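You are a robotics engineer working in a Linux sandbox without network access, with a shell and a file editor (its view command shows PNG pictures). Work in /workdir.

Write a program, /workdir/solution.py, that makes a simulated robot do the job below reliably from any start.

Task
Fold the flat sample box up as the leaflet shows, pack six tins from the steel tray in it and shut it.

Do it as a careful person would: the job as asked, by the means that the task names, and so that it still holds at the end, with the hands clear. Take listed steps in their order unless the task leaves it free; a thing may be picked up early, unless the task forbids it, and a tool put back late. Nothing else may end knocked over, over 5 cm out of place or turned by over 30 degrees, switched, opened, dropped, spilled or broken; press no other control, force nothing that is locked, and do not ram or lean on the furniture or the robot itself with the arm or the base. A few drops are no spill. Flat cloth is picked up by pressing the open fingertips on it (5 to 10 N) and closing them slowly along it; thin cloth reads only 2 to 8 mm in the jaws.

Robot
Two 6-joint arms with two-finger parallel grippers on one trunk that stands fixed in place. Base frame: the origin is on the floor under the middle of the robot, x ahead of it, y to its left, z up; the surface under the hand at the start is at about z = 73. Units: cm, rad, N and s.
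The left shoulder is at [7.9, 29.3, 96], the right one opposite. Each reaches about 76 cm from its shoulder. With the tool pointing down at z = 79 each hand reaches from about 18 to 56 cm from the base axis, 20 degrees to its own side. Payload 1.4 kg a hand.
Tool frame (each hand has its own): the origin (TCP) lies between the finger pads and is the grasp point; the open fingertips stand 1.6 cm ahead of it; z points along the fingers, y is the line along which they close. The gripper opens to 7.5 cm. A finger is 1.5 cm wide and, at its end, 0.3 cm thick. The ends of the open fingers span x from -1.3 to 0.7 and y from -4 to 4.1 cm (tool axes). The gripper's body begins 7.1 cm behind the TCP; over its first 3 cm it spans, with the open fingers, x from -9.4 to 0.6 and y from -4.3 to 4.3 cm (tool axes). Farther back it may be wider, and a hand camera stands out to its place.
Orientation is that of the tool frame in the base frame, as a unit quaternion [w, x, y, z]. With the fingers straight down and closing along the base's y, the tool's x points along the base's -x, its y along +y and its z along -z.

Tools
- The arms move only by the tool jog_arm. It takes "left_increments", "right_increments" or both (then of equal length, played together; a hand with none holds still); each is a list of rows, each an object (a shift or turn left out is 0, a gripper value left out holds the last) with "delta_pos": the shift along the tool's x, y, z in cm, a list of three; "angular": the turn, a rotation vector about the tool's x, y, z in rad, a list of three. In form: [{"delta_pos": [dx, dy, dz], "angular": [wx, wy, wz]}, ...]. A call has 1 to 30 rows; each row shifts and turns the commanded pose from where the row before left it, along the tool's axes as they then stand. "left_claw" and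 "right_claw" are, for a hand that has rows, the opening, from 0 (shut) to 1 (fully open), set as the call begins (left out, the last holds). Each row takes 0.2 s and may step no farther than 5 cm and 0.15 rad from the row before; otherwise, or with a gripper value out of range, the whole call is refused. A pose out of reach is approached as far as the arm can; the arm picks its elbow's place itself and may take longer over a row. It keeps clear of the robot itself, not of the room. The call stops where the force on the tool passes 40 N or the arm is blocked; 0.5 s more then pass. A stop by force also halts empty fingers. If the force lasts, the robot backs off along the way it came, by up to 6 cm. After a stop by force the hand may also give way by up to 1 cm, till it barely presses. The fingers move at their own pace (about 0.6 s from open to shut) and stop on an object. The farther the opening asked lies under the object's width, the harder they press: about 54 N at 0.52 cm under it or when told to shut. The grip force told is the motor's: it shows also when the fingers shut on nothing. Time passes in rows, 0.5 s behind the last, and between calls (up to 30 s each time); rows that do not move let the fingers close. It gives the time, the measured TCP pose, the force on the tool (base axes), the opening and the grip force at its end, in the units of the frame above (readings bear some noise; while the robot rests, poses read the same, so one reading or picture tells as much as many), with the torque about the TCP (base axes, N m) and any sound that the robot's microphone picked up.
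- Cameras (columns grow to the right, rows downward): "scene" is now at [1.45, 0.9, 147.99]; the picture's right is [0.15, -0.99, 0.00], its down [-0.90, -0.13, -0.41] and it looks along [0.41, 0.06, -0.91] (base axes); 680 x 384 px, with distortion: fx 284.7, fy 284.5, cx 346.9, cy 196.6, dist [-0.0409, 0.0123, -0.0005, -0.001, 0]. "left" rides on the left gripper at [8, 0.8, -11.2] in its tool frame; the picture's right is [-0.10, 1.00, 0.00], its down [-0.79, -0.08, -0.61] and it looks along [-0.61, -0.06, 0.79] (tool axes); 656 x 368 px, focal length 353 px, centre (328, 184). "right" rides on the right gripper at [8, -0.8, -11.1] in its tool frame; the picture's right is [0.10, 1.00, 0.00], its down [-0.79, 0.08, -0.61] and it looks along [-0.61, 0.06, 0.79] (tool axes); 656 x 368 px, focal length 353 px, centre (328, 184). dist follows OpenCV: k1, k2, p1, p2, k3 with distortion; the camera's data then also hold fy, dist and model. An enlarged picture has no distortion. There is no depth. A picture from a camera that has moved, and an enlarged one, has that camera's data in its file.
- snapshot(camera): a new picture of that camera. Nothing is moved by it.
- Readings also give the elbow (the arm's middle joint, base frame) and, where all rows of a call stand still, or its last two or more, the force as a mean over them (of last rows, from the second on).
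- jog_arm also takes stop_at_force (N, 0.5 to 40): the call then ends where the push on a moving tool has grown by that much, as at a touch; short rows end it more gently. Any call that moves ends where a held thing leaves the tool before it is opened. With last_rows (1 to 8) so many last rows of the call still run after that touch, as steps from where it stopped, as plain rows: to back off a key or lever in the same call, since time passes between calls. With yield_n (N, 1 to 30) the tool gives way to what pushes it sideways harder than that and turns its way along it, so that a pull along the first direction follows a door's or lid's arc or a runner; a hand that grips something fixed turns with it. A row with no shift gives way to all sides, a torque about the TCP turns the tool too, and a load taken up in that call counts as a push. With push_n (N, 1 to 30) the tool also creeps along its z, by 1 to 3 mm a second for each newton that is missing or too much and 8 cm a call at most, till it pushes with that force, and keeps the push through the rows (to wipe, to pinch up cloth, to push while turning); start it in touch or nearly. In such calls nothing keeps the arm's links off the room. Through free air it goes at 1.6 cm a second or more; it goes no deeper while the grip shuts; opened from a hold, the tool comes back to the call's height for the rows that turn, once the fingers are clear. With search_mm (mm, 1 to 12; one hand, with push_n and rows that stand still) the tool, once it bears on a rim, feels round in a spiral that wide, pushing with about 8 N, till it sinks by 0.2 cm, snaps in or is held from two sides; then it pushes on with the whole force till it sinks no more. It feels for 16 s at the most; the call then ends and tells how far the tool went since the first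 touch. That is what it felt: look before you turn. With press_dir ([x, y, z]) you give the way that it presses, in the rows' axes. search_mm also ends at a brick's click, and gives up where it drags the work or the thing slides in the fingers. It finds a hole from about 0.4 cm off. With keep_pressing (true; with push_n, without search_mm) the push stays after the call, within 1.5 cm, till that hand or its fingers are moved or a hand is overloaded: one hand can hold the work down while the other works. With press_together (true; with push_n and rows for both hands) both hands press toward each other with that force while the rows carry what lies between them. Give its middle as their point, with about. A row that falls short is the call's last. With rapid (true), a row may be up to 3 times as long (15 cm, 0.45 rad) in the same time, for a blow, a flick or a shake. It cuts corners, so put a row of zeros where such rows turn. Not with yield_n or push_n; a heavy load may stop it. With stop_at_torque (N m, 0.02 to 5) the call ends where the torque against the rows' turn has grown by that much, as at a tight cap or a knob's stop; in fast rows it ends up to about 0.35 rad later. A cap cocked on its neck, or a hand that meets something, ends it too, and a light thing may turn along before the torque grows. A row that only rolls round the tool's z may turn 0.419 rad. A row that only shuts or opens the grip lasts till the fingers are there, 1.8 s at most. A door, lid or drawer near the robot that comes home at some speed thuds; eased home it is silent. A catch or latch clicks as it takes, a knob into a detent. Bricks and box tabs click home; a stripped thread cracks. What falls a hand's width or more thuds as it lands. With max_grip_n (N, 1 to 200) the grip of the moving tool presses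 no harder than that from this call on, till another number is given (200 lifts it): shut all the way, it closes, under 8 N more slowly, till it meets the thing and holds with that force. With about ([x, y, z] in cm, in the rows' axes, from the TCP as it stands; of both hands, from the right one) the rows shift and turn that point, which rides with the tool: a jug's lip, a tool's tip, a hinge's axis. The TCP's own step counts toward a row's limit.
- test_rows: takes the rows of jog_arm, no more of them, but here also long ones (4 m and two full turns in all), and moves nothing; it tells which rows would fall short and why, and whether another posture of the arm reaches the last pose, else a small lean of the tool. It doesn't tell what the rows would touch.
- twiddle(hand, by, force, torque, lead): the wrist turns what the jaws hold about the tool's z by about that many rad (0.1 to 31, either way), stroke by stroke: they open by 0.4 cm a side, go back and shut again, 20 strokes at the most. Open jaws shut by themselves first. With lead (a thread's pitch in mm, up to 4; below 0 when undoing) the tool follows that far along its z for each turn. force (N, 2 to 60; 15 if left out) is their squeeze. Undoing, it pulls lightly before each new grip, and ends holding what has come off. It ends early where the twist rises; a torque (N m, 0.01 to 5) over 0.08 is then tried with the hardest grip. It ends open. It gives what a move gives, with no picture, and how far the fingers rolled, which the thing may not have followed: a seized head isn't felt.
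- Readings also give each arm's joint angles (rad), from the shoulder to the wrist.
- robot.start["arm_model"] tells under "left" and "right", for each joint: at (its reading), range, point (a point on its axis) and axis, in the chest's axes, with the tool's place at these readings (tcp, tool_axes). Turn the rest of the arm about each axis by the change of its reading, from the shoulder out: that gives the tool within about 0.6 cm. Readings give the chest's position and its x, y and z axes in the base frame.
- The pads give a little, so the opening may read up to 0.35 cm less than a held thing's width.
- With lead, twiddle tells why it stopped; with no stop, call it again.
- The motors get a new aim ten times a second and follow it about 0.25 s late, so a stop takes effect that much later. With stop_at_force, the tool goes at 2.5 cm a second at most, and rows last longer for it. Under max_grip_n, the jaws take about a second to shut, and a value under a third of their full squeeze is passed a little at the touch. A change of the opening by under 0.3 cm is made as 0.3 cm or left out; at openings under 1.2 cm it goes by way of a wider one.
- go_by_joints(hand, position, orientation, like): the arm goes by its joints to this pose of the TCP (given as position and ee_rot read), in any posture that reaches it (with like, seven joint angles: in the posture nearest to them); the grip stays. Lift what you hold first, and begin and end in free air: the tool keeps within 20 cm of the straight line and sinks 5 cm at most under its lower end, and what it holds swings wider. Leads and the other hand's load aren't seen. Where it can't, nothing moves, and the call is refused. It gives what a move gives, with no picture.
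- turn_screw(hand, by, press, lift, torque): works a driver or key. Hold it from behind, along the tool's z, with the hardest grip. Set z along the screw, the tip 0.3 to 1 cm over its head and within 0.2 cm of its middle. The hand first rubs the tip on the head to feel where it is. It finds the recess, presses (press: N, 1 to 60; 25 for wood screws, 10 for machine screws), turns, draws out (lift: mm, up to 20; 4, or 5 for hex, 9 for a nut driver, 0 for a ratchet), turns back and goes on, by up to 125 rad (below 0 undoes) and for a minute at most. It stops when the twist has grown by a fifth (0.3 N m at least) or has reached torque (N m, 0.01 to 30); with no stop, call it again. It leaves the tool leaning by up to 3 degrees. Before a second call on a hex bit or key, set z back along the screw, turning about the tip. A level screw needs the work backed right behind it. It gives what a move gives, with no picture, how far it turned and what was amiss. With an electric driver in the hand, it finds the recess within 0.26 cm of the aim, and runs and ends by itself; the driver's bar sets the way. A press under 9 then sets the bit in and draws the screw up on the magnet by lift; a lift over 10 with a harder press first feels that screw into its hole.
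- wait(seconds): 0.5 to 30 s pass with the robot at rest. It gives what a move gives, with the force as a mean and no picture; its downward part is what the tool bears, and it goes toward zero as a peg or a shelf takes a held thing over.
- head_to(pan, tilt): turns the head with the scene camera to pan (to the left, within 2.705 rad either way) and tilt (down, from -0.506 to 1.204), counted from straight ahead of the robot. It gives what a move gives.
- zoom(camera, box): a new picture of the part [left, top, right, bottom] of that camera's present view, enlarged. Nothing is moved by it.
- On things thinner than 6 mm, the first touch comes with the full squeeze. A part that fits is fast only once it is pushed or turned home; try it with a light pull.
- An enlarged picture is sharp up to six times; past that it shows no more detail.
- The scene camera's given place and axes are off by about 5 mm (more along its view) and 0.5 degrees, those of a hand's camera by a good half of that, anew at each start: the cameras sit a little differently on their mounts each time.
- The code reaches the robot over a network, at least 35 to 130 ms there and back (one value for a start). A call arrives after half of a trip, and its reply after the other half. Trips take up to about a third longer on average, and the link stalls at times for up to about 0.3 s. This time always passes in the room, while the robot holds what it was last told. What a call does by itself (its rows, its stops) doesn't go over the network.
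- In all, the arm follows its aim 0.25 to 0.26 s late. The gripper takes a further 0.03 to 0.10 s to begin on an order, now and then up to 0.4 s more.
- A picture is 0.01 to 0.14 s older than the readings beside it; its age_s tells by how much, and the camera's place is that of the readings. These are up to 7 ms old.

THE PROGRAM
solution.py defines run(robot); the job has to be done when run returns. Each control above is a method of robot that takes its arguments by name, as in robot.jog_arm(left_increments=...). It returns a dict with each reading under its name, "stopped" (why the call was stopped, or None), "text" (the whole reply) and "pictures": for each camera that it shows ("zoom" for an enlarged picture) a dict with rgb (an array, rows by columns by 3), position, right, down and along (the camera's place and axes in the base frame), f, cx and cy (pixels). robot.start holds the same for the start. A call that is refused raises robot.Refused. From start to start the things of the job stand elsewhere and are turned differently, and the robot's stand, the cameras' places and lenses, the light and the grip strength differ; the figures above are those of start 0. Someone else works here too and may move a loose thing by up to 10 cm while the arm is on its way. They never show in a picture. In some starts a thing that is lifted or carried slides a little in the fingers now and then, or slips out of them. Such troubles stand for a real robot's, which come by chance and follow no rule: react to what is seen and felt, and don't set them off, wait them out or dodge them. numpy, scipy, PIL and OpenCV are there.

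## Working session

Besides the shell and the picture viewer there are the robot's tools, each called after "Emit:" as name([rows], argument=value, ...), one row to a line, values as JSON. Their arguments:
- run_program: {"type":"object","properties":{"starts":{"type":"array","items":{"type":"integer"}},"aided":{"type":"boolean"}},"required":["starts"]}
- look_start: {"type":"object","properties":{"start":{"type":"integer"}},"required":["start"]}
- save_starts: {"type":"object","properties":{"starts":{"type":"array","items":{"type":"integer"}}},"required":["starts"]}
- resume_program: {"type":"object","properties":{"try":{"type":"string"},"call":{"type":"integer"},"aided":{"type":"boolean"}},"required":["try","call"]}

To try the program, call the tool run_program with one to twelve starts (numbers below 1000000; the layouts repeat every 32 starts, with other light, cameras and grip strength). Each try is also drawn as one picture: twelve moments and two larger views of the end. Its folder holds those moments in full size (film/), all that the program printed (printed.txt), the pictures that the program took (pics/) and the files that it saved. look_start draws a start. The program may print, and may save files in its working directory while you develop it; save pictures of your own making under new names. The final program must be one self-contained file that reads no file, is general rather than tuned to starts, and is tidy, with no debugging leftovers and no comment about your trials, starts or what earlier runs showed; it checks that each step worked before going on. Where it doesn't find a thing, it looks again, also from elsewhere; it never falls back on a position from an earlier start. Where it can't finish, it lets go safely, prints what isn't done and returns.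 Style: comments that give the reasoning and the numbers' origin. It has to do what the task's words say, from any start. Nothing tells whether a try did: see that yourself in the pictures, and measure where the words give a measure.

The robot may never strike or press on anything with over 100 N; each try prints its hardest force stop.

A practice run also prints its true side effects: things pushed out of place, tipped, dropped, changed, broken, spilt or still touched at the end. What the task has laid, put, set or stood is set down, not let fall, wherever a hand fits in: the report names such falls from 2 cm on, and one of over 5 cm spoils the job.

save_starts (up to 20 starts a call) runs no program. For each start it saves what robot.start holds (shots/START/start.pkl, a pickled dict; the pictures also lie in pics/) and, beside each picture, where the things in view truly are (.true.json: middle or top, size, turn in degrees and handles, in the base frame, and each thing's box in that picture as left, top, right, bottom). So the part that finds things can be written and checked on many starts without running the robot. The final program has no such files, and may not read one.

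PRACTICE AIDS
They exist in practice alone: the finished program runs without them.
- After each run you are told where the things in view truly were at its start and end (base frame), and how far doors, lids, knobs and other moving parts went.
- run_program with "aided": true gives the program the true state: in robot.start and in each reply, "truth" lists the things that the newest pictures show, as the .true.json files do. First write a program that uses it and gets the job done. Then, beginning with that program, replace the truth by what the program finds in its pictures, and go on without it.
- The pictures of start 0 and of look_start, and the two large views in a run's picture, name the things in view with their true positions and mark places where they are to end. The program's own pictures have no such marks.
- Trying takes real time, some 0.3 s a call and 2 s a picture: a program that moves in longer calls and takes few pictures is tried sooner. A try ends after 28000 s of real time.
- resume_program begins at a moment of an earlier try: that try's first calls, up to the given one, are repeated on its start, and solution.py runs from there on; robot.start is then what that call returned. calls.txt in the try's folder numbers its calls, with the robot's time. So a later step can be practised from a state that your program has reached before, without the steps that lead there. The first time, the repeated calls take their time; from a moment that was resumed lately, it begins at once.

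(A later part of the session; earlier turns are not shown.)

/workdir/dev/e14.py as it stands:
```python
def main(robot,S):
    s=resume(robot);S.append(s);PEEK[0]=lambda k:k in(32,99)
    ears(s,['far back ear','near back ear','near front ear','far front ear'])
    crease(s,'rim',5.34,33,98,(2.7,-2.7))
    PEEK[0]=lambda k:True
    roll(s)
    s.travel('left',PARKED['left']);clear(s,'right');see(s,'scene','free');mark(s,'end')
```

```bash
cd /workdir; cat dev/src/f_rig.py dev/lab.py dev/e10.py dev/e14.py dev/resume.py
```

```text
# ---------------------------------------------------------------- moving and looking
class Trouble(Exception):
    """A step did not go as it should."""


def shifted(pose, by):
    return frame(pose[:3, :3], pose[:3, 3] + by)


def between(a, b, share):
    turn = rot(share * rotvec(a[:3, :3].T @ b[:3, :3]))
    return frame(a[:3, :3] @ turn, a[:3, 3] + share * (b[:3, 3] - a[:3, 3]))


def gap_between(a, b):
    """Distance and angle between two poses."""
    return np.linalg.norm(b[:3, 3] - a[:3, 3]), np.linalg.norm(rotvec(a[:3, :3].T @ b[:3, :3]))


def read_pose(reply, hand):
    return frame(Rotation.from_quat(np.roll(reply[hand + "_ee_rot"], -1)).as_matrix(), reply[hand + "_position"])


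STIFFNESS = np.array([300.0, 380.0, 290.0, 13.0, 11.0, 12.0])  # N m per rad
GIVE = 0.01  # cm per N that pads and gears give, unseen by the readings
OTHER = {"left": "right", "right": "left"}
# Where the hands wait: high, and out of the head camera's way.
PARKED = {"left": frame(axes(-Z, [-1, -0.3, 0]), [30, 38, 99]), "right": frame(axes(-Z, -X), [32, -46, 99])}


class Rig:
    """The robot's calls in terms of true poses, and the world model kept up with them."""

    def __init__(self, robot):
        self.robot, self.world = robot, World()
        self.last = robot.start
        self.world.note_readings(self.last)
        self.aim = {hand: read_pose(self.last, hand) for hand in HANDS}  # as commanded
        self.room = Room(0, {})
        self.held = {}  # the true poses of hands that hold the box

    def call(self, name, **arguments):
        reply = getattr(self.robot, name)(**arguments)
        if "left_position" in reply:
            self.last = reply
            self.world.note_readings(reply)
        return reply

    def command(self, hand, pose, push=None, at=None):
        """What to command for the tool to be at this pose while it pushes with a force at a point."""
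        if push is None:
            return self.world.reading_for(hand, pose)
        reading = self.world.reading_for(hand, shifted(pose, GIVE * push))
        q = arm_angles(hand, reading)[0]
        unloaded, points, joint_axes = arm_chain(hand, q)
        at = apply(pose, TIP * Z) if at is None else at
        torque = np.sum(joint_axes * np.cross(at - points, push), 1) / 100
        return arm_chain(hand, q + torque / STIFFNESS)[0] @ inverse(unloaded) @ reading

    def play(self, paths, speed, **options):
        """Run through commanded poses, both hands in step, at about speed cm/s."""
        paths = {hand: [self.aim[hand], *path] for hand, path in paths.items()}
        legs = max(map(len, paths.values())) - 1
        rows = {hand: [path[0]] for hand, path in paths.items()}
        for leg in range(legs):
            ends = {hand: (path[min(leg, len(path) - 1)], path[min(leg + 1, len(path) - 1)]) for hand, path in paths.items()}
            shift, turn = np.max([gap_between(*pair) for pair in ends.values()], 0)
            count = int(max(1, np.ceil(max(shift, 8 * turn) / (0.2 * speed)), np.ceil(max(shift / 4.5, turn / 0.14))))
            for hand, pair in ends.items():
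                rows[hand] += [between(*pair, (k + 1) / count) for k in range(count)]
        total = max(map(len, rows.values())) - 1
        for first in range(0, total, 30):
            steps = {hand + "_increments": [{"delta_pos": d[:3, 3].tolist(), "angular": rotvec(d[:3, :3]).tolist()}
                                            for d in (inverse(a) @ b for a, b in zip(poses[first:first + 30], poses[first + 1:]))]
                     for hand, poses in rows.items()}
            reply = self.call("jog_arm", **steps, **options)
            cut_short = reply["stopped"] or "out of reach" in reply["text"]
            for hand in rows:
                self.aim[hand] = read_pose(reply, hand) if cut_short else rows[hand][min(first + 30, total)]
            if cut_short:
                raise Trouble(reply["stopped"] or "a pose was out of reach")
        return reply

    def move(self, hand, poses, speed=10, opening=None, grip=None, push=None):
        options = {} if opening is None else {hand + "_claw": float(np.clip(opening / OPEN, 0, 1))}
        if grip is not None:
            options["max_grip_n"] = grip
        return self.play({hand: [self.command(hand, pose, push) for pose in np.reshape(poses, (-1, 4, 4))]}, speed, **options)

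    def set_jaws(self, hand, opening, grip=None, rows=3):
        options = {hand + "_claw": float(np.clip(opening / OPEN, 0, 1)), **({} if grip is None else {"max_grip_n": grip})}
        return self.play({hand: [self.aim[hand]] * rows}, 10, **options)

    def force(self, hand):
        return np.array(self.last[hand + "_wrist_force"])

    def bear_down(self, hand, pose, at, force, split=None):
        """Press on something level, by feel. Gives the pose at which the tool just bears.

        With split (a level direction and a distance), both open fingertips are
        to bear: the hand is rocked till the load lies that far from between them.
        """
        _, points, joint_axes = arm_chain(hand, arm_angles(hand, pose)[0])
        levers = np.cross(joint_axes, at - points)
        stiffness = np.linalg.inv(levers.T @ (levers / STIFFNESS[:, None]) / 100 + GIVE * np.eye(3))[2, 2]
        # The tips must stick before the joints are commanded to take a load, or they would stray.
        for sink in 3 / stiffness + np.arange(8) * max(0.2, 5 / stiffness):
            self.move(hand, shifted(pose, -sink * Z), speed=3)
            if self.force(hand)[2] > 6:
                break
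        else:
            raise Trouble("nothing to press on")
        sink, rock = sink - (self.force(hand)[2] - 1) / stiffness, 0.0
        axis = np.cross(split[0], Z) if split else X
        for _ in range(7):
            seated = shifted(turn_about(at, rock * axis) @ pose, -sink * Z)
            self.play({hand: [self.command(hand, seated, -force * Z, at)]}, 4)
            felt = self.force(hand)[2] - 1
            off = 100 * (self.last[hand + "_moment"] @ axis) / max(felt, 8) - split[1] if split else 0.0
            # Beyond the table's edge the second tip never bears; 2.4 degrees put it well below the card.
            turn = 0.0 if -1.5 < off < 0.8 else np.clip(rock + rad(np.clip(0.6 * off, -1.2, 1.2)), -0.07, 0.042) - rock
            if abs(felt - force) < 4 and abs(turn) < 0.003:
                break
            sink += np.clip((force - felt) / stiffness, -0.4, 0.4) - 0.25 * OPEN * min(turn, 0)
            rock += turn
        return seated

    def steer(self, targets, speed=7, push=None, **options):
        """A step to true poses under a load that changes slowly, as that of a yielding crease does.

        Each joint is commanded as far beyond its goal as it last trailed its command.
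        """
        paths = {}
        for hand, pose in targets.items():
            trail = arm_angles(hand, self.aim[hand])[0] - arm_angles(hand, read_pose(self.last, hand))[0]
            reading = self.command(hand, pose, (push or {}).get(hand))
            q = arm_angles(hand, reading)[0]
            paths[hand] = [arm_chain(hand, q + trail)[0] @ inverse(arm_chain(hand, q)[0]) @ reading]
        return self.play(paths, speed, **options)

    def here(self, hand):
        """The true pose at which the tool is meant to rest."""
        return self.world.pose_for(hand, self.aim[hand])

    def balls(self, hand):
        return arm_balls(hand, self.world.tool(hand), self.world.true_joints(hand), self.world.opening[hand])

    def route(self, hand, goal, opening):
        """A clear way through free air: straight in the joints, if need be from and to higher up."""
        start, other = self.here(hand), self.balls(OTHER[hand])
        stage = Stage(max(opening, self.world.opening[hand]), self.world.frames())

        def raised(pose, height):
            """Higher up, and drawn in toward the shoulder as far as the reach demands."""
            inward = unit((arm_base(hand) - pose[:3, 3]) * [1, 1, 0])
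            options = (shifted(pose, height * (Z + share * inward)) for share in (0, 0.3, 0.7, -0.4))
            return next((p for p in options if arm_angles(hand, p)[1] > 0.06), pose)

        ways = [[]] + [[raised(start, a), raised(goal, b)] for a, b in ((0, 6), (6, 0), (6, 6), (12, 6), (6, 12), (12, 12), (20, 20))]
        ways += [[raised(start, a), PARKED[hand], raised(goal, a)] for a in (6, 14)]
        # An end that is a little tight must not rule out every way.
        ends = self.room.spare(hand, np.array([[start], [goal]]), [stage], other)
        for way in ways:
            q = arm_angles(hand, np.array([start, *way, goal]))[0]
            steps = [a + t * (b - a) for a, b in zip(q, q[1:]) for t in np.linspace(0, 1, 2 + int(np.abs(b - a).max() / 0.07))[1:]]
            poses = np.array([arm_chain(hand, step)[0] for step in steps[:-1]] + [goal])
            if self.room.spare(hand, poses[:, None], [stage], other).min() >= min(0.3, ends.min() - 0.15):
                return poses
        return None

    def travel(self, hand, goal, opening=None):
        opening = self.world.opening[hand] if opening is None else opening
        poses = self.route(hand, goal, opening)
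        if poses is None and gap_between(self.here(OTHER[hand]), PARKED[OTHER[hand]])[0] > 3 and OTHER[hand] not in self.held:
            self.travel(OTHER[hand], PARKED[OTHER[hand]])
            poses = self.route(hand, goal, opening)
        if poses is None:
            raise Trouble(f"no clear way for the {hand} hand")
        self.move(hand, [*poses[:-1][1::2], poses[-1]], speed=22, opening=opening)
        # In free air the tool follows within 0.5 cm; more means that a stop has changed the robot's command.
        shift, turn = gap_between(self.aim[hand], read_pose(self.last, hand))
        if shift > 0.7 or turn > 0.03:
            self.aim[hand] = read_pose(self.last, hand)
            self.move(hand, goal)

    def snap(self, camera):
        return self.world.view(camera, self.call("snapshot", camera=camera)["pictures"][camera])

import pickle
np.set_printoptions(precision=2,suppress=True,linewidth=250)
SHORT={'right side':'near','left side':'far','right front ear':'near front ear','right back ear':'near back ear','left front ear':'far front ear','left back ear':'far back ear','front wall':'front','wall top':'rim','inner wall':'inner','back wall':'back','lid':'lid','lid flap':'flap','right lid wing':'near wing','left lid wing':'far wing'}
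LOG=open('log.txt','w');REC=[];NC=[0]
def log(*a): print(NC[0],*a,file=LOG,flush=True)
def ff(v,n=1): return ','.join('%.*f'%(n,x) for x in np.ravel(v))
def truth_of(r):
    tr=r.get('truth',[]);ang={SHORT.get(t['name'][16:],t['name']):t['now'] for t in tr if 'now' in t}
    t=[t for t in tr if t['name']=='flat sample box']
    return ang,(frame(rot([0,0,rad(t[0]['yaw']+180)]),[*t[0]['centre'][:2],73]) if t else None)
_call=Rig.call;_play=Rig.play
def call(s,name,**kw):
    r=_call(s,name,**kw);NC[0]+=1
    if 'truth' in r and 'pictures' in r and r['pictures']:
        s.tang,B=truth_of(r)
        if B is not None: s.tbox=B
    ex=[l for l in r['text'].split('\n') if l and not l.startswith(('left_','right_','chest','head','t:')) and 'allow a turn' not in l and 'so far' not in l]
    if ex and name in('jog_arm','go_by_joints'): log('TEXT',ex)
    return r
def play(s,paths,speed,**kw):
    try: return _play(s,paths,speed,**kw)
    finally:
        REC.append(({h:s.aim[h] for h in HANDS},{k:v for k,v in s.last.items() if k not in('pictures','truth','text')}))
        for h in paths: show(s,h)
def show(s,h):
    r=s.last;B=s.world.box();T=inverse(B)@s.world.tool(h);R=B[:3,:3]
    log(h[0],'tip',ff(apply(T,TIP*Z)),'z',ff(T[:3,2],2),'e',ff((read_pose(r,h)[:3,3]-s.aim[h][:3,3])@R),'F',ff(np.array(r[h+'_wrist_force'])@R,0),'M',ff(np.array(r[h+'_moment'])@R,2),'w',r[h+'_grip_width'],round(r[h+'_gripper_force']))
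Rig.call=call;Rig.play=play
def yaw_of(B): return deg(np.arctan2(B[1,0],B[0,0]))
def tell(s,tag,good=None):
    w=s.world;a=w.angles();t=getattr(s,'tang',{})
    log('LOOK',tag,good,'' if good is None else '%d/%d'%(len(w.found),len(w.expected)),'box',ff(w.x[SLOT['box']]),'true',ff([*s.tbox[:2,3],yaw_of(s.tbox)]) if hasattr(s,'tbox') else '',{k:(round(float(a[k])),t.get(k)) for k in a if abs(a[k])>1.5 or abs(t.get(k,0))>1.5})
def cheat(s,spread=2):
    for k,v in s.tang.items():
        if k in CREASES and abs(v-s.world.angles()[k])>0.7: s.world.assume(k,v,spread)
def see(s,cam,tag='',shift=0,fit=True):
    v=s.snap(cam)
    if hasattr(s,'tang'): cheat(s)
    if shift: s.world.put_box(s.tbox if hasattr(s,'tbox') and gap_between(s.tbox,s.world.box())[0]>1 else s.world.box(),shift+.3,3*shift+1)
    tell(s,tag,s.world.update([v]) if fit else None);return v
def save(s):
    pickle.dump(REC,open('rec.pkl','wb'));pickle.dump(SNAP,open('snap.pkl','wb'))
SNAP={}
def mark(s,tag=''):
    SNAP[NC[0]]=dict(x=s.world.x.copy(),cov=s.world.cov.copy(),aim=dict(s.aim),held=dict(s.held),edge=s.room.edge,tbox=s.tbox);log('MARK',tag)
def resume(robot):
    s=Hands(robot);d=RESUME;s.world.x=np.array(d['x']);s.world.cov=np.array(d['cov']);s.aim={h:np.array(T) for h,T in d['aim'].items()};s.held={h:np.array(T) for h,T in (d['held'] or {}).items()};s.room=Room(d['edge'],THINGS);s.tbox=np.array(d['tbox']);NC[0]=d['n'];return s
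Hands.check=lambda s,h,d=0.3:see(s,h,'check',d)
PEEK=[lambda k:k==99]
def _peek(s,h,k):
    if PEEK[0](k):
        s.snap(h);log('PEEK',ff([*s.tbox[:2,3],yaw_of(s.tbox)]),{k:v for k,v in s.tang.items() if abs(v)>1.5})
Hands.peek=_peek
def begin(robot,edge):
    s=Hands(robot);s.room=Room(edge,THINGS);s.play({h:[s.command(h,PARKED[h])] for h in HANDS},20);s.call('head_to',pan=-0.2,tilt=1.1)
    v=s.snap('scene');pose,score=find_blank(v,s.world.camera(v));s.world.put_box(pose,0.7,3)
    tell(s,'start %.2f'%score,s.world.update([v]));return s
def calibrate(s,h):
    B=s.world.box();k=SIGN[h];n=0
    for p,z,x in (([0,-8*k,14],[0.1,0.3*(k-1),-1],-X),([0,-4*k,12],[0,0.3*k,-1],-Y),([2,-4*k,12],[0.4,0.3*(k-1),-1],Y),([0,12,12],[0.6,-0.6,-1],X),([-6,12,12],[0.2,-0.6,-1],-Y)):
        T=B@frame(axes(z,x),p)
        if arm_angles(h,T)[1]>0.05 and n<3: s.travel(h,T);see(s,h,'cal');n+=1
    log('offsets',ff(s.world.x[SLOT[h+'_offset']]))
def run(robot):
    S=[]
    try: main(robot,S)
    finally:
        if S: save(S[0])
def rect(c,yaw,a,b): return [np.array(c)+rot(Z*rad(yaw))[:2,:2]@[i*a,j*b] for i,j in((1,1),(-1,1),(-1,-1),(1,-1))]
THINGS={'tray':Slab(rect([43,11.9],65,12,8),73,75.7),'leaflet':Slab(rect([68,-22],0,7,19),73,100)}
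def crease(s,name,L,goal,top,places):
    for i in range(7):
        rest=s.world.angles()[name]+(s.world.angles()['inner'] if name=='rim' else 0)
        if rest>=goal: break
        p=s.arrange(lambda box:s.plan_pinch(box,name,L,top,places))
        log('PLAN',name,p and (p.hand,p.along,p.flip,p.skew,round(p.back,1),ff(p.states,0)))
        clear(s,OTHER[p.hand]);s.pinch(p,L);see(s,p.hand,'free',0.5)
    mark(s,name)
def say(name,e,place): log('PLAN',name,e.hand,'%.1f'%e.merit,ff(e.poses[1][:3,2],2),ff(e.poses[1][:3,0],2),ff(e.poses[-1][:3,2],2),'hold',ff(place[:3,3]),ff(place[:3,2],2))
< truncated lines 270-295 >
...1.7343249470382638e-05, 0.0002291604634184724, 0.00018127811142228518, 0.00028183758608842004, -5.002608423330615e-05, -0.0003165843820442779, -0.0002869837093418155, -0.000498400646110217, 0.0006468804545480982, -1.333304069952831e-05, -0.00022189871933626747, -0.0006590494662065262, 2.640671467369234e-07, -5.850368475923784e-06, -1.6552454647876388e-05, -5.293325351802925e-06, -7.5843375994634796e-06, 3.13458772268064e-07, -8.408195550458099e-05, 6.946038523415995e-06, -6.322639423946854e-05, -7.141388082091047e-05, 1.903542104450396e-05, 8.349452430583365e-05, 2.8660832043251843e-05, -0.0009881194742524255, 0.002398322531195988, -0.0053916794367187965, -0.0019848276728809556, 0.0009178253395134357, 2.535039666035351e-05, -0.0035806371294317472, 0.01752438212800024, -0.008236699483717639, -0.0008327635711238657, -0.0001872240311012156, 0.0005828642492305398, 0.0006422119484160445, -0.0005365253596879035, 4.853518954791316e-05, -0.002389020642034506, -0.0021906942614870993], [-0.029464989407082202, -0.006335498672035611, -0.00037961938309041403, -0.00043111794512986214, 0.0014831367485750066, -0.010360691917343257, -0.003429172182284058, 0.0006531382250044282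, 0.0006799471354698536, 3.9806418539171804e-05, -0.00012607679865691537, -1.166350769424505e-05, -0.0034708543888232867, -0.007790630291940424, -9.289233507743256e-05, 8.214244871712007e-05, 0.05309391716060811, 0.004927539807994838, 0.0013248511652128592, -5.53136485527122e-05, 0.0002941564075617473, 0.0006707705450371301, 0.0003337820586679558, 0.000527485820261221, -0.00029213027487479126, -0.0005398815677984748, -0.0013981348027682014, -0.0008379084987811052, 0.0012832996020312485, -0.0005209786559794655, -0.0009030957683641432, -0.0019174682700759881, -4.1541362404159514e-07, -1.1344708113630934e-05, -3.8585731229142514e-05, -1.3382934208098787e-05, -1.4510271022343728e-05, 8.738743627694752e-07, -0.0002676226963987885, -6.2334007722811e-05, -0.00013016899574632424, -0.0002055700385584773, 7.147143004821433e-05, 0.0002683721289335339, 0.002095124272215896, -0.0029789221709418216, 0.004474828476434686, -0.010568590600317632, -0.0008615575487398957, 0.00385784302265995, 3.7693921234951794e-05, -0.005496025933773092, -0.008236699483717639, 0.07081251227521833, 0.002577682944350336, -0.00029429887431823025, 0.0008574647572189332, 0.0012345251511191114, -0.00015243722989813325, 0.001239519286990634, -0.005234381503439817, -0.004495249952680018], [0.006092140671373247, -0.025049069315033784, -0.00017529241072434157, -0.001040936445645701, -0.000713387660814765, -0.003475858777829883, -0.04958592042480085, 0.00011516713875453914, 8.741592568549884e-05, -0.0002940169942213697, -0.0011086992348162904, -5.9429950658628e-05, 0.0010080215908946104, 0.035642133914852915, -0.009585530410897984, -0.00016202178701961624, 0.0042855649170830245, -0.005663917540830184, -0.003739655766065781, 0.0005379617933808775, -4.0166567733333606e-05, 0.000721995716046902, 0.0001062902572965065,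 0.0012664196355532402, -8.694567897925832e-05, 0.0009536859063992845, -0.0016217753304715776, -0.0025238087382049804, 0.003722093384131759, 0.0006589462214227011, 0.0005580855114191534, -0.0008326416049101379, 3.2608710046890306e-06, -1.6294691597486633e-05, -5.9620708829827274e-05, -1.5208256324926698e-05, -2.5619428551397294e-05, 9.392887302920731e-07, -4.613720109447456e-06, 0.00025814468633797346, -0.000484889293662602, -0.000277096908262207, -2.4122436700847102e-05, 7.434687963882623e-06, 0.000703328878012773, 0.0018467758768551704, -0.0005862736498048902, -0.0006364874244186844, -0.019483432449877262, -0.0018552832424867938, 0.0005491805337002838, -0.0007398438133150897, -0.0008327635711238657, 0.002577682944350336, 0.0774878272024709, -0.0006149006605250221, -0.0003294172493076131, 2.7938304890458254e-05, -0.000629325411329144, -0.0005087884946592316, 0.00018635490966593883, 0.00029902292240605494], [-0.001811782927093086, -0.004570393053346507, -9.874384022840956e-06, -6.887200866272759e-05, -2.077256384361967e-05, -0.03782974733936791, -0.0009465043812612552, 3.335469815390981e-05, 2.9017991062004724e-05, -3.1035608449632166e-05, 2.2830536188985437e-05, 1.12845013921552e-05, -9.863567849966045e-05, -0.00015346253548063506, 7.505971768620882e-05, -1.6556004770464465e-05, -0.001550021882089623, 0.0006347737434683949, 0.00021893384026595882, -2.603131847886368e-05, -7.037613611022896e-06, -5.004789375609504e-05, -8.465987321138606e-05, -0.00013433342588556807, 9.000499451310474e-06, 0.000604452468336378, -0.00013055829303392066, -5.50718566437809e-05, 0.00023641193586723208, -0.00015850843675350808, 0.00021981048678367177, 0.0004988335035208985, 5.770419729549432e-07, 6.949898999798662e-06, 7.161622143960699e-06, 1.6476540900243952e-06, 1.7270325425098377e-05, 7.798150733900378e-09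, 0.0001029799884769309, 4.3324306233476125e-05, -3.1738414828141455e-05, 3.71419595351893e-05, -2.7611730803374722e-05, -9.703386814484871e-05, 0.0005497814550951953, 0.0004109989420587162, -0.0009846310901790803, 0.0005883229920861507, -0.0003826935441769713, -0.0007497669893223979, 0.00023740450038302048, -0.00010023401006135847, -0.0001872240311012156, -0.00029429887431823025, -0.0006149006605250221, 0.03950219854621943, -0.00015293394740971075, 6.524391295578718e-06, 0.00016216534186135382, -9.882386116715381e-05, -2.7245747228063747e-05, 5.039594437121779e-05], [-0.010043137837230248, -0.005076863351844879, 5.5825060775222096e-05, 8.675446591191227e-05, -0.00012596374555524478, 0.0016022280417137787, 0.004352372976598304, -0.0007881110701688665, -0.000721193769452154, -0.00034008128810111257, -0.00015385409921712454, 4.2362087563847285e-06, 0.0017860503544786985, -0.002889660274090446, 0.002661171344873429, -0.00010771476102141108, -0.008433388783015503, -0.0012258663168064402, 0.0013478595575304184, 0.00029842897515665627, -0.0016831605242167836, -0.0005990523330836048, 0.0002331629582607105, -0.0008862499303891145, 0.0010119145086302616, 0.0015022600829474077, 0.003240267909310852, -0.0009033841123307199, 0.0027673630030916694, -0.0016891444331878593, 0.0019661898845209046, 0.0042362898319493174, 8.38872954379243e-06, 5.78644000680739e-05, 6.0713748020859907e-05, 1.2080389892819413e-05, 0.00013973293240718607, 2.4445473751049847e-07, 0.000895298001358822, 0.00039366115271683225, -0.00025622438427819134, 0.00033064353931275996, -0.00027158179654385725, -0.0008641642659538345, -0.00531833416802251, -0.005131225566076906, 0.01638529637565062, -0.013868484809861158, -0.001049646318736306, -0.019183671740335563, 0.00010820969944151982, 0.0005655286538513292, 0.0005828642492305398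, 0.0008574647572189332, -0.0003294172493076131, -0.00015293394740971075, 0.010775912597397744, 0.0006063083794531688, -0.0029454507693192607, -0.0012280143756309547, -0.01070897672720796, 0.009151505377851716], [-0.005695478497051268, 0.004404798526571836, 4.326365354981247e-05, 8.72462189786879e-06, -0.00013291000828213187, -0.001310981179440012, -0.009053545900828018, -0.0013005860084101862, -0.001217305370580521, -0.0025678332147052404, -0.0012566265551576155, 0.0008359309038187344, -0.0013553449514574953, 0.00483065647932864, 0.0017195454404356546, -0.0010253312451258224, -0.0013530759400115148, -0.0010846228118201306, 0.0006670875095713498, -0.0006517882656737215, -0.0016027894997111547, -0.00035310468787658395, 0.00013209657142288818, -0.00011506469444050633, 0.001188032025987924, 0.0015422417743905926, 0.003234629743572983, -0.002604176896049153, 0.0037153703853328966, 0.0007853721857924077, 0.0027401074289643505, 0.004204937521351419, 6.49711099118489e-06, 9.740941060926638e-06, 4.239016596579811e-05, 1.1033848594749816e-05, 2.4017224491231855e-05, -1.0461234492608657e-06, 0.0008107203707572448, 0.00043619018547349, -0.00023110730059157158, 0.0002913421498663105, -0.0003057707967204151, -0.0008398365626851316, 0.005389600727190414, 0.006012469313714934, 0.014551467027928677, -0.02041839539142514, 0.0021175415166525516, 0.004452989881598925, -0.00011804548246070607, 0.0005261847531727276, 0.0006422119484160445, 0.0012345251511191114, 2.7938304890458254e-05, 6.524391295578718e-06, 0.0006063083794531688, 0.012792250441790175, -0.004053335613195347, 0.009518156830558993, -0.0010257593196986395, -0.000577043415449238], [0.006097848347189746, 0.006281384450203391, -6.710620128065572e-05, -0.00015481299198642523, -9.188062124932313e-06, 0.0018001437913725258, -0.011873682608287337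, 0.0002636109466673939, 0.00024992846791764534, 0.000346232365032214, 0.0009293573152594785, 4.74022549626542e-05, 0.005493067420031833, 0.01235246604843335, 0.0025259916506547332, 0.0002434448667319522, 0.006027356644894838, -0.001239696883121841, -3.233741204700997e-05, -0.00023730484854579686, 0.00269484659236012, -0.0003524928580639592, -0.0014890961480669928, -0.0007499407534684617, -0.0017298587047582601, 0.0031570727027695747, -0.005077488522474881, 0.002954805556609633, -0.005860217780436711, 0.001602845676512977, -0.00034367742159030035, -0.0010668108059028333, -1.1860744333503197e-05, -1.9583507724427346e-05, 3.706065714925965e-05, 1.5110400019428073e-05, -9.947508178358731e-05, -3.22241332215284e-07, -0.0004209670596602053, -0.00042298938525937646, 0.0005714182873070375, 4.9900961480895226e-05, 0.00013653521634127862, 0.0003867349149985185, 0.007797507451252556, -0.01197805172490704, -0.01764738967506583, 0.02628683498505964, 0.0034054029208937754, 0.0031186392830378135, -0.0001583309664875616, -0.0005347080210583495, -0.0005365253596879035, -0.00015243722989813325, -0.000629325411329144, 0.00016216534186135382, -0.0029454507693192607, -0.004053335613195347, 0.012439214586706604, 0.003394732058129023, -0.0005576850175687615, 0.0018963881127832343], [-0.0007257093006507404, 0.001331527831254779, -2.978811748477434e-05, -0.0002086064091096497, -0.00021645402949169496, -0.0027190074683927975, -0.03511544695718763, -0.0021789592922569893, -0.001960721521270731, -0.0031956824201253183, 0.00010412391812230222, 0.0016188180353439606, 0.0035013688362530576, 0.024157689498684375, 0.007829436818029613, -0.0014547079022488095, 0.008002373042068323, -0.003713646877203412, 0.001745197497514705, -0.0016114286478338764, 0.0007703482605761399, -0.0004538852704608294, -0.0010396315789538823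, -0.000595988552320127, -0.0004062721029523514, 0.00374074967489761, -0.0012664237916942902, -0.00022012084219436562, -0.0011396087310583383, 0.0019636871638361864, 0.0022722063299843837, 0.0025568081863491764, -5.029988996784428e-06, -1.3957951862064563e-05, 7.191153085052864e-05, 1.9885495889917688e-05, -9.394047612531724e-05, -1.2085247086190415e-06, 0.00032506050122596563, 2.0327000566387703e-05, 0.0003250730379293829, 0.00031186830484324573, -0.00018772670007720103, -0.00041174690471297614, 0.009592889469219948, -0.005214002365674773, -0.00240604120681891, 0.005206359575080207, 0.0073078391251339865, 0.00645788698245711, -1.525133022358244e-05, -1.5556337612701472e-05, 4.853518954791316e-05, 0.001239519286990634, -0.0005087884946592316, -9.882386116715381e-05, -0.0012280143756309547, 0.009518156830558993, 0.003394732058129023, 0.026224734312197656, 0.0005613488874376394, 0.0012443528052416715], [-0.0012376656708292337, -0.002773878194692153, -0.00012078662811098917, -0.00014696740353528962, 0.0004183630535017211, 0.0030451072316276216, -0.002043732915386909, 0.00020936515451397473, 0.00021757530617802718, -8.629428867311658e-05, 0.0001058428220116902, 0.00019397975520127803, -0.0018808418000892582, -0.0031190083652201574, -0.0015866387917021821, 0.0001704005746602158, 0.01688191534351207, 0.003962630448984995, -0.0018422556169678363, -0.0008348056746226237, -0.0006584402113730252, -0.0015742324071747478, -0.0008078950844869807, -0.00167426751783197, 0.0004341552540776838, 0.003060234394049033, 0.0024898335159198905, 0.0014945348564470062, -0.002218024540562179, 0.0004598531560176796, 0.0027323708507698895, 0.005405517989201544, 2.1341475081708974e-06, 4.990773287895003e-05, 0.00011638621016329637, 3.414654957015175e-05, 7.986701964925373e-05, -1.0993965384208656e-06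, 0.000869161797044262, 0.00022338459481289517, 0.00025697860156603564, 0.000593417495757484, -0.0002463397974177948, -0.0008604983817763122, -0.003944468556935329, 0.0038045305175598895, -0.007480308061599184, 0.013668151552355215, 0.0038495259220619176, 0.03957798210149799, 5.240344957149843e-05, -0.0016893380013082854, -0.002389020642034506, -0.005234381503439817, 0.00018635490966593883, -2.7245747228063747e-05, -0.01070897672720796, -0.0010257593196986395, -0.0005576850175687615, 0.0005613488874376394, 0.039799898877657, -0.031106981316521107], [0.005075083223030931, 0.0010871113914724833, -0.00012821737355203492, -0.00017457112956170283, 0.00038896449030050034, -0.00014337772388924643, -0.004891477158186127, 0.0005614130529181776, 0.0005352981387589722, 0.00017826357891530308, 8.332589604119462e-05, 9.410448089124094e-05, -0.002388813653977198, 3.9374070455116235e-05, -0.0032268077858022487, 0.00020723659738114191, 0.01804353940401397, 0.0036986660382113627, -0.0023681885724741235, -0.0006911995383373293, 0.0006815521108242282, -0.00047091455469703495, -0.0005915256556538635, -0.0003351351099286789, -0.0003826430045111353, 0.0008036888928475241, -0.0006424479533340045, 0.0012505775190580059, -0.0028233889746596416, 0.0014167912121812662, 0.00037379904821237557, 0.0003914643378436577, -4.034408698882084e-06, -9.870426280756057e-06, 2.6276918377123302e-05, 1.1312308339745827e-05, -4.982010985737514e-05, -7.417148685701953e-07, -7.496813124197319e-05, -0.00011368088397878729, 0.0002895221440915494, 0.00011638924604717539, 3.094365949298369e-05, 5.8492609010628286e-05, 0.0014251031317226784, 0.005945631893959826, -0.01558126039453439, 0.018715190084936335, 0.003989810083788422, -0.06643167293852638, -2.3933481298405637e-05, -0.001643544862626409, -0.0021906942614870993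, -0.004495249952680018, 0.00029902292240605494, 5.039594437121779e-05, 0.009151505377851716, -0.000577043415449238, 0.0018963881127832343, 0.0012443528052416715, -0.031106981316521107, 0.05841162056341204]], 'aim': {'left': [[-0.9624885221097902, -0.265686741718986, 0.055012726542687386, 31.26552600369329], [-0.265288088438082, 0.9640592404479433, 0.01456059888200951, 37.788845792972495], [-0.056904085440151804, -0.0005798117652976623, -0.9983794813990005, 99.27400176454887], [0.0, 0.0, 0.0, 1.0]], 'right': [[0.0975751645915731, -0.9941132074816663, -0.04697606926715943, 30.304953637125784], [-0.9951234157488078, -0.09813627986720587, 0.009885767610586174, -25.981776060744178], [-0.01443762342946426, 0.045485054721821766, -0.9988668034349565, 81.40867331058399], [0.0, 0.0, 0.0, 1.0]]}, 'held': {}, 'edge': 25, 'tbox': [[0.9961946980917455, -0.08715574274765817, 0.0, 37.8], [0.08715574274765817, 0.9961946980917455, 0.0, -25.7], [0.0, 0.0, 1.0, 73.0], [0.0, 0.0, 0.0, 1.0]], 'n': 254}
```

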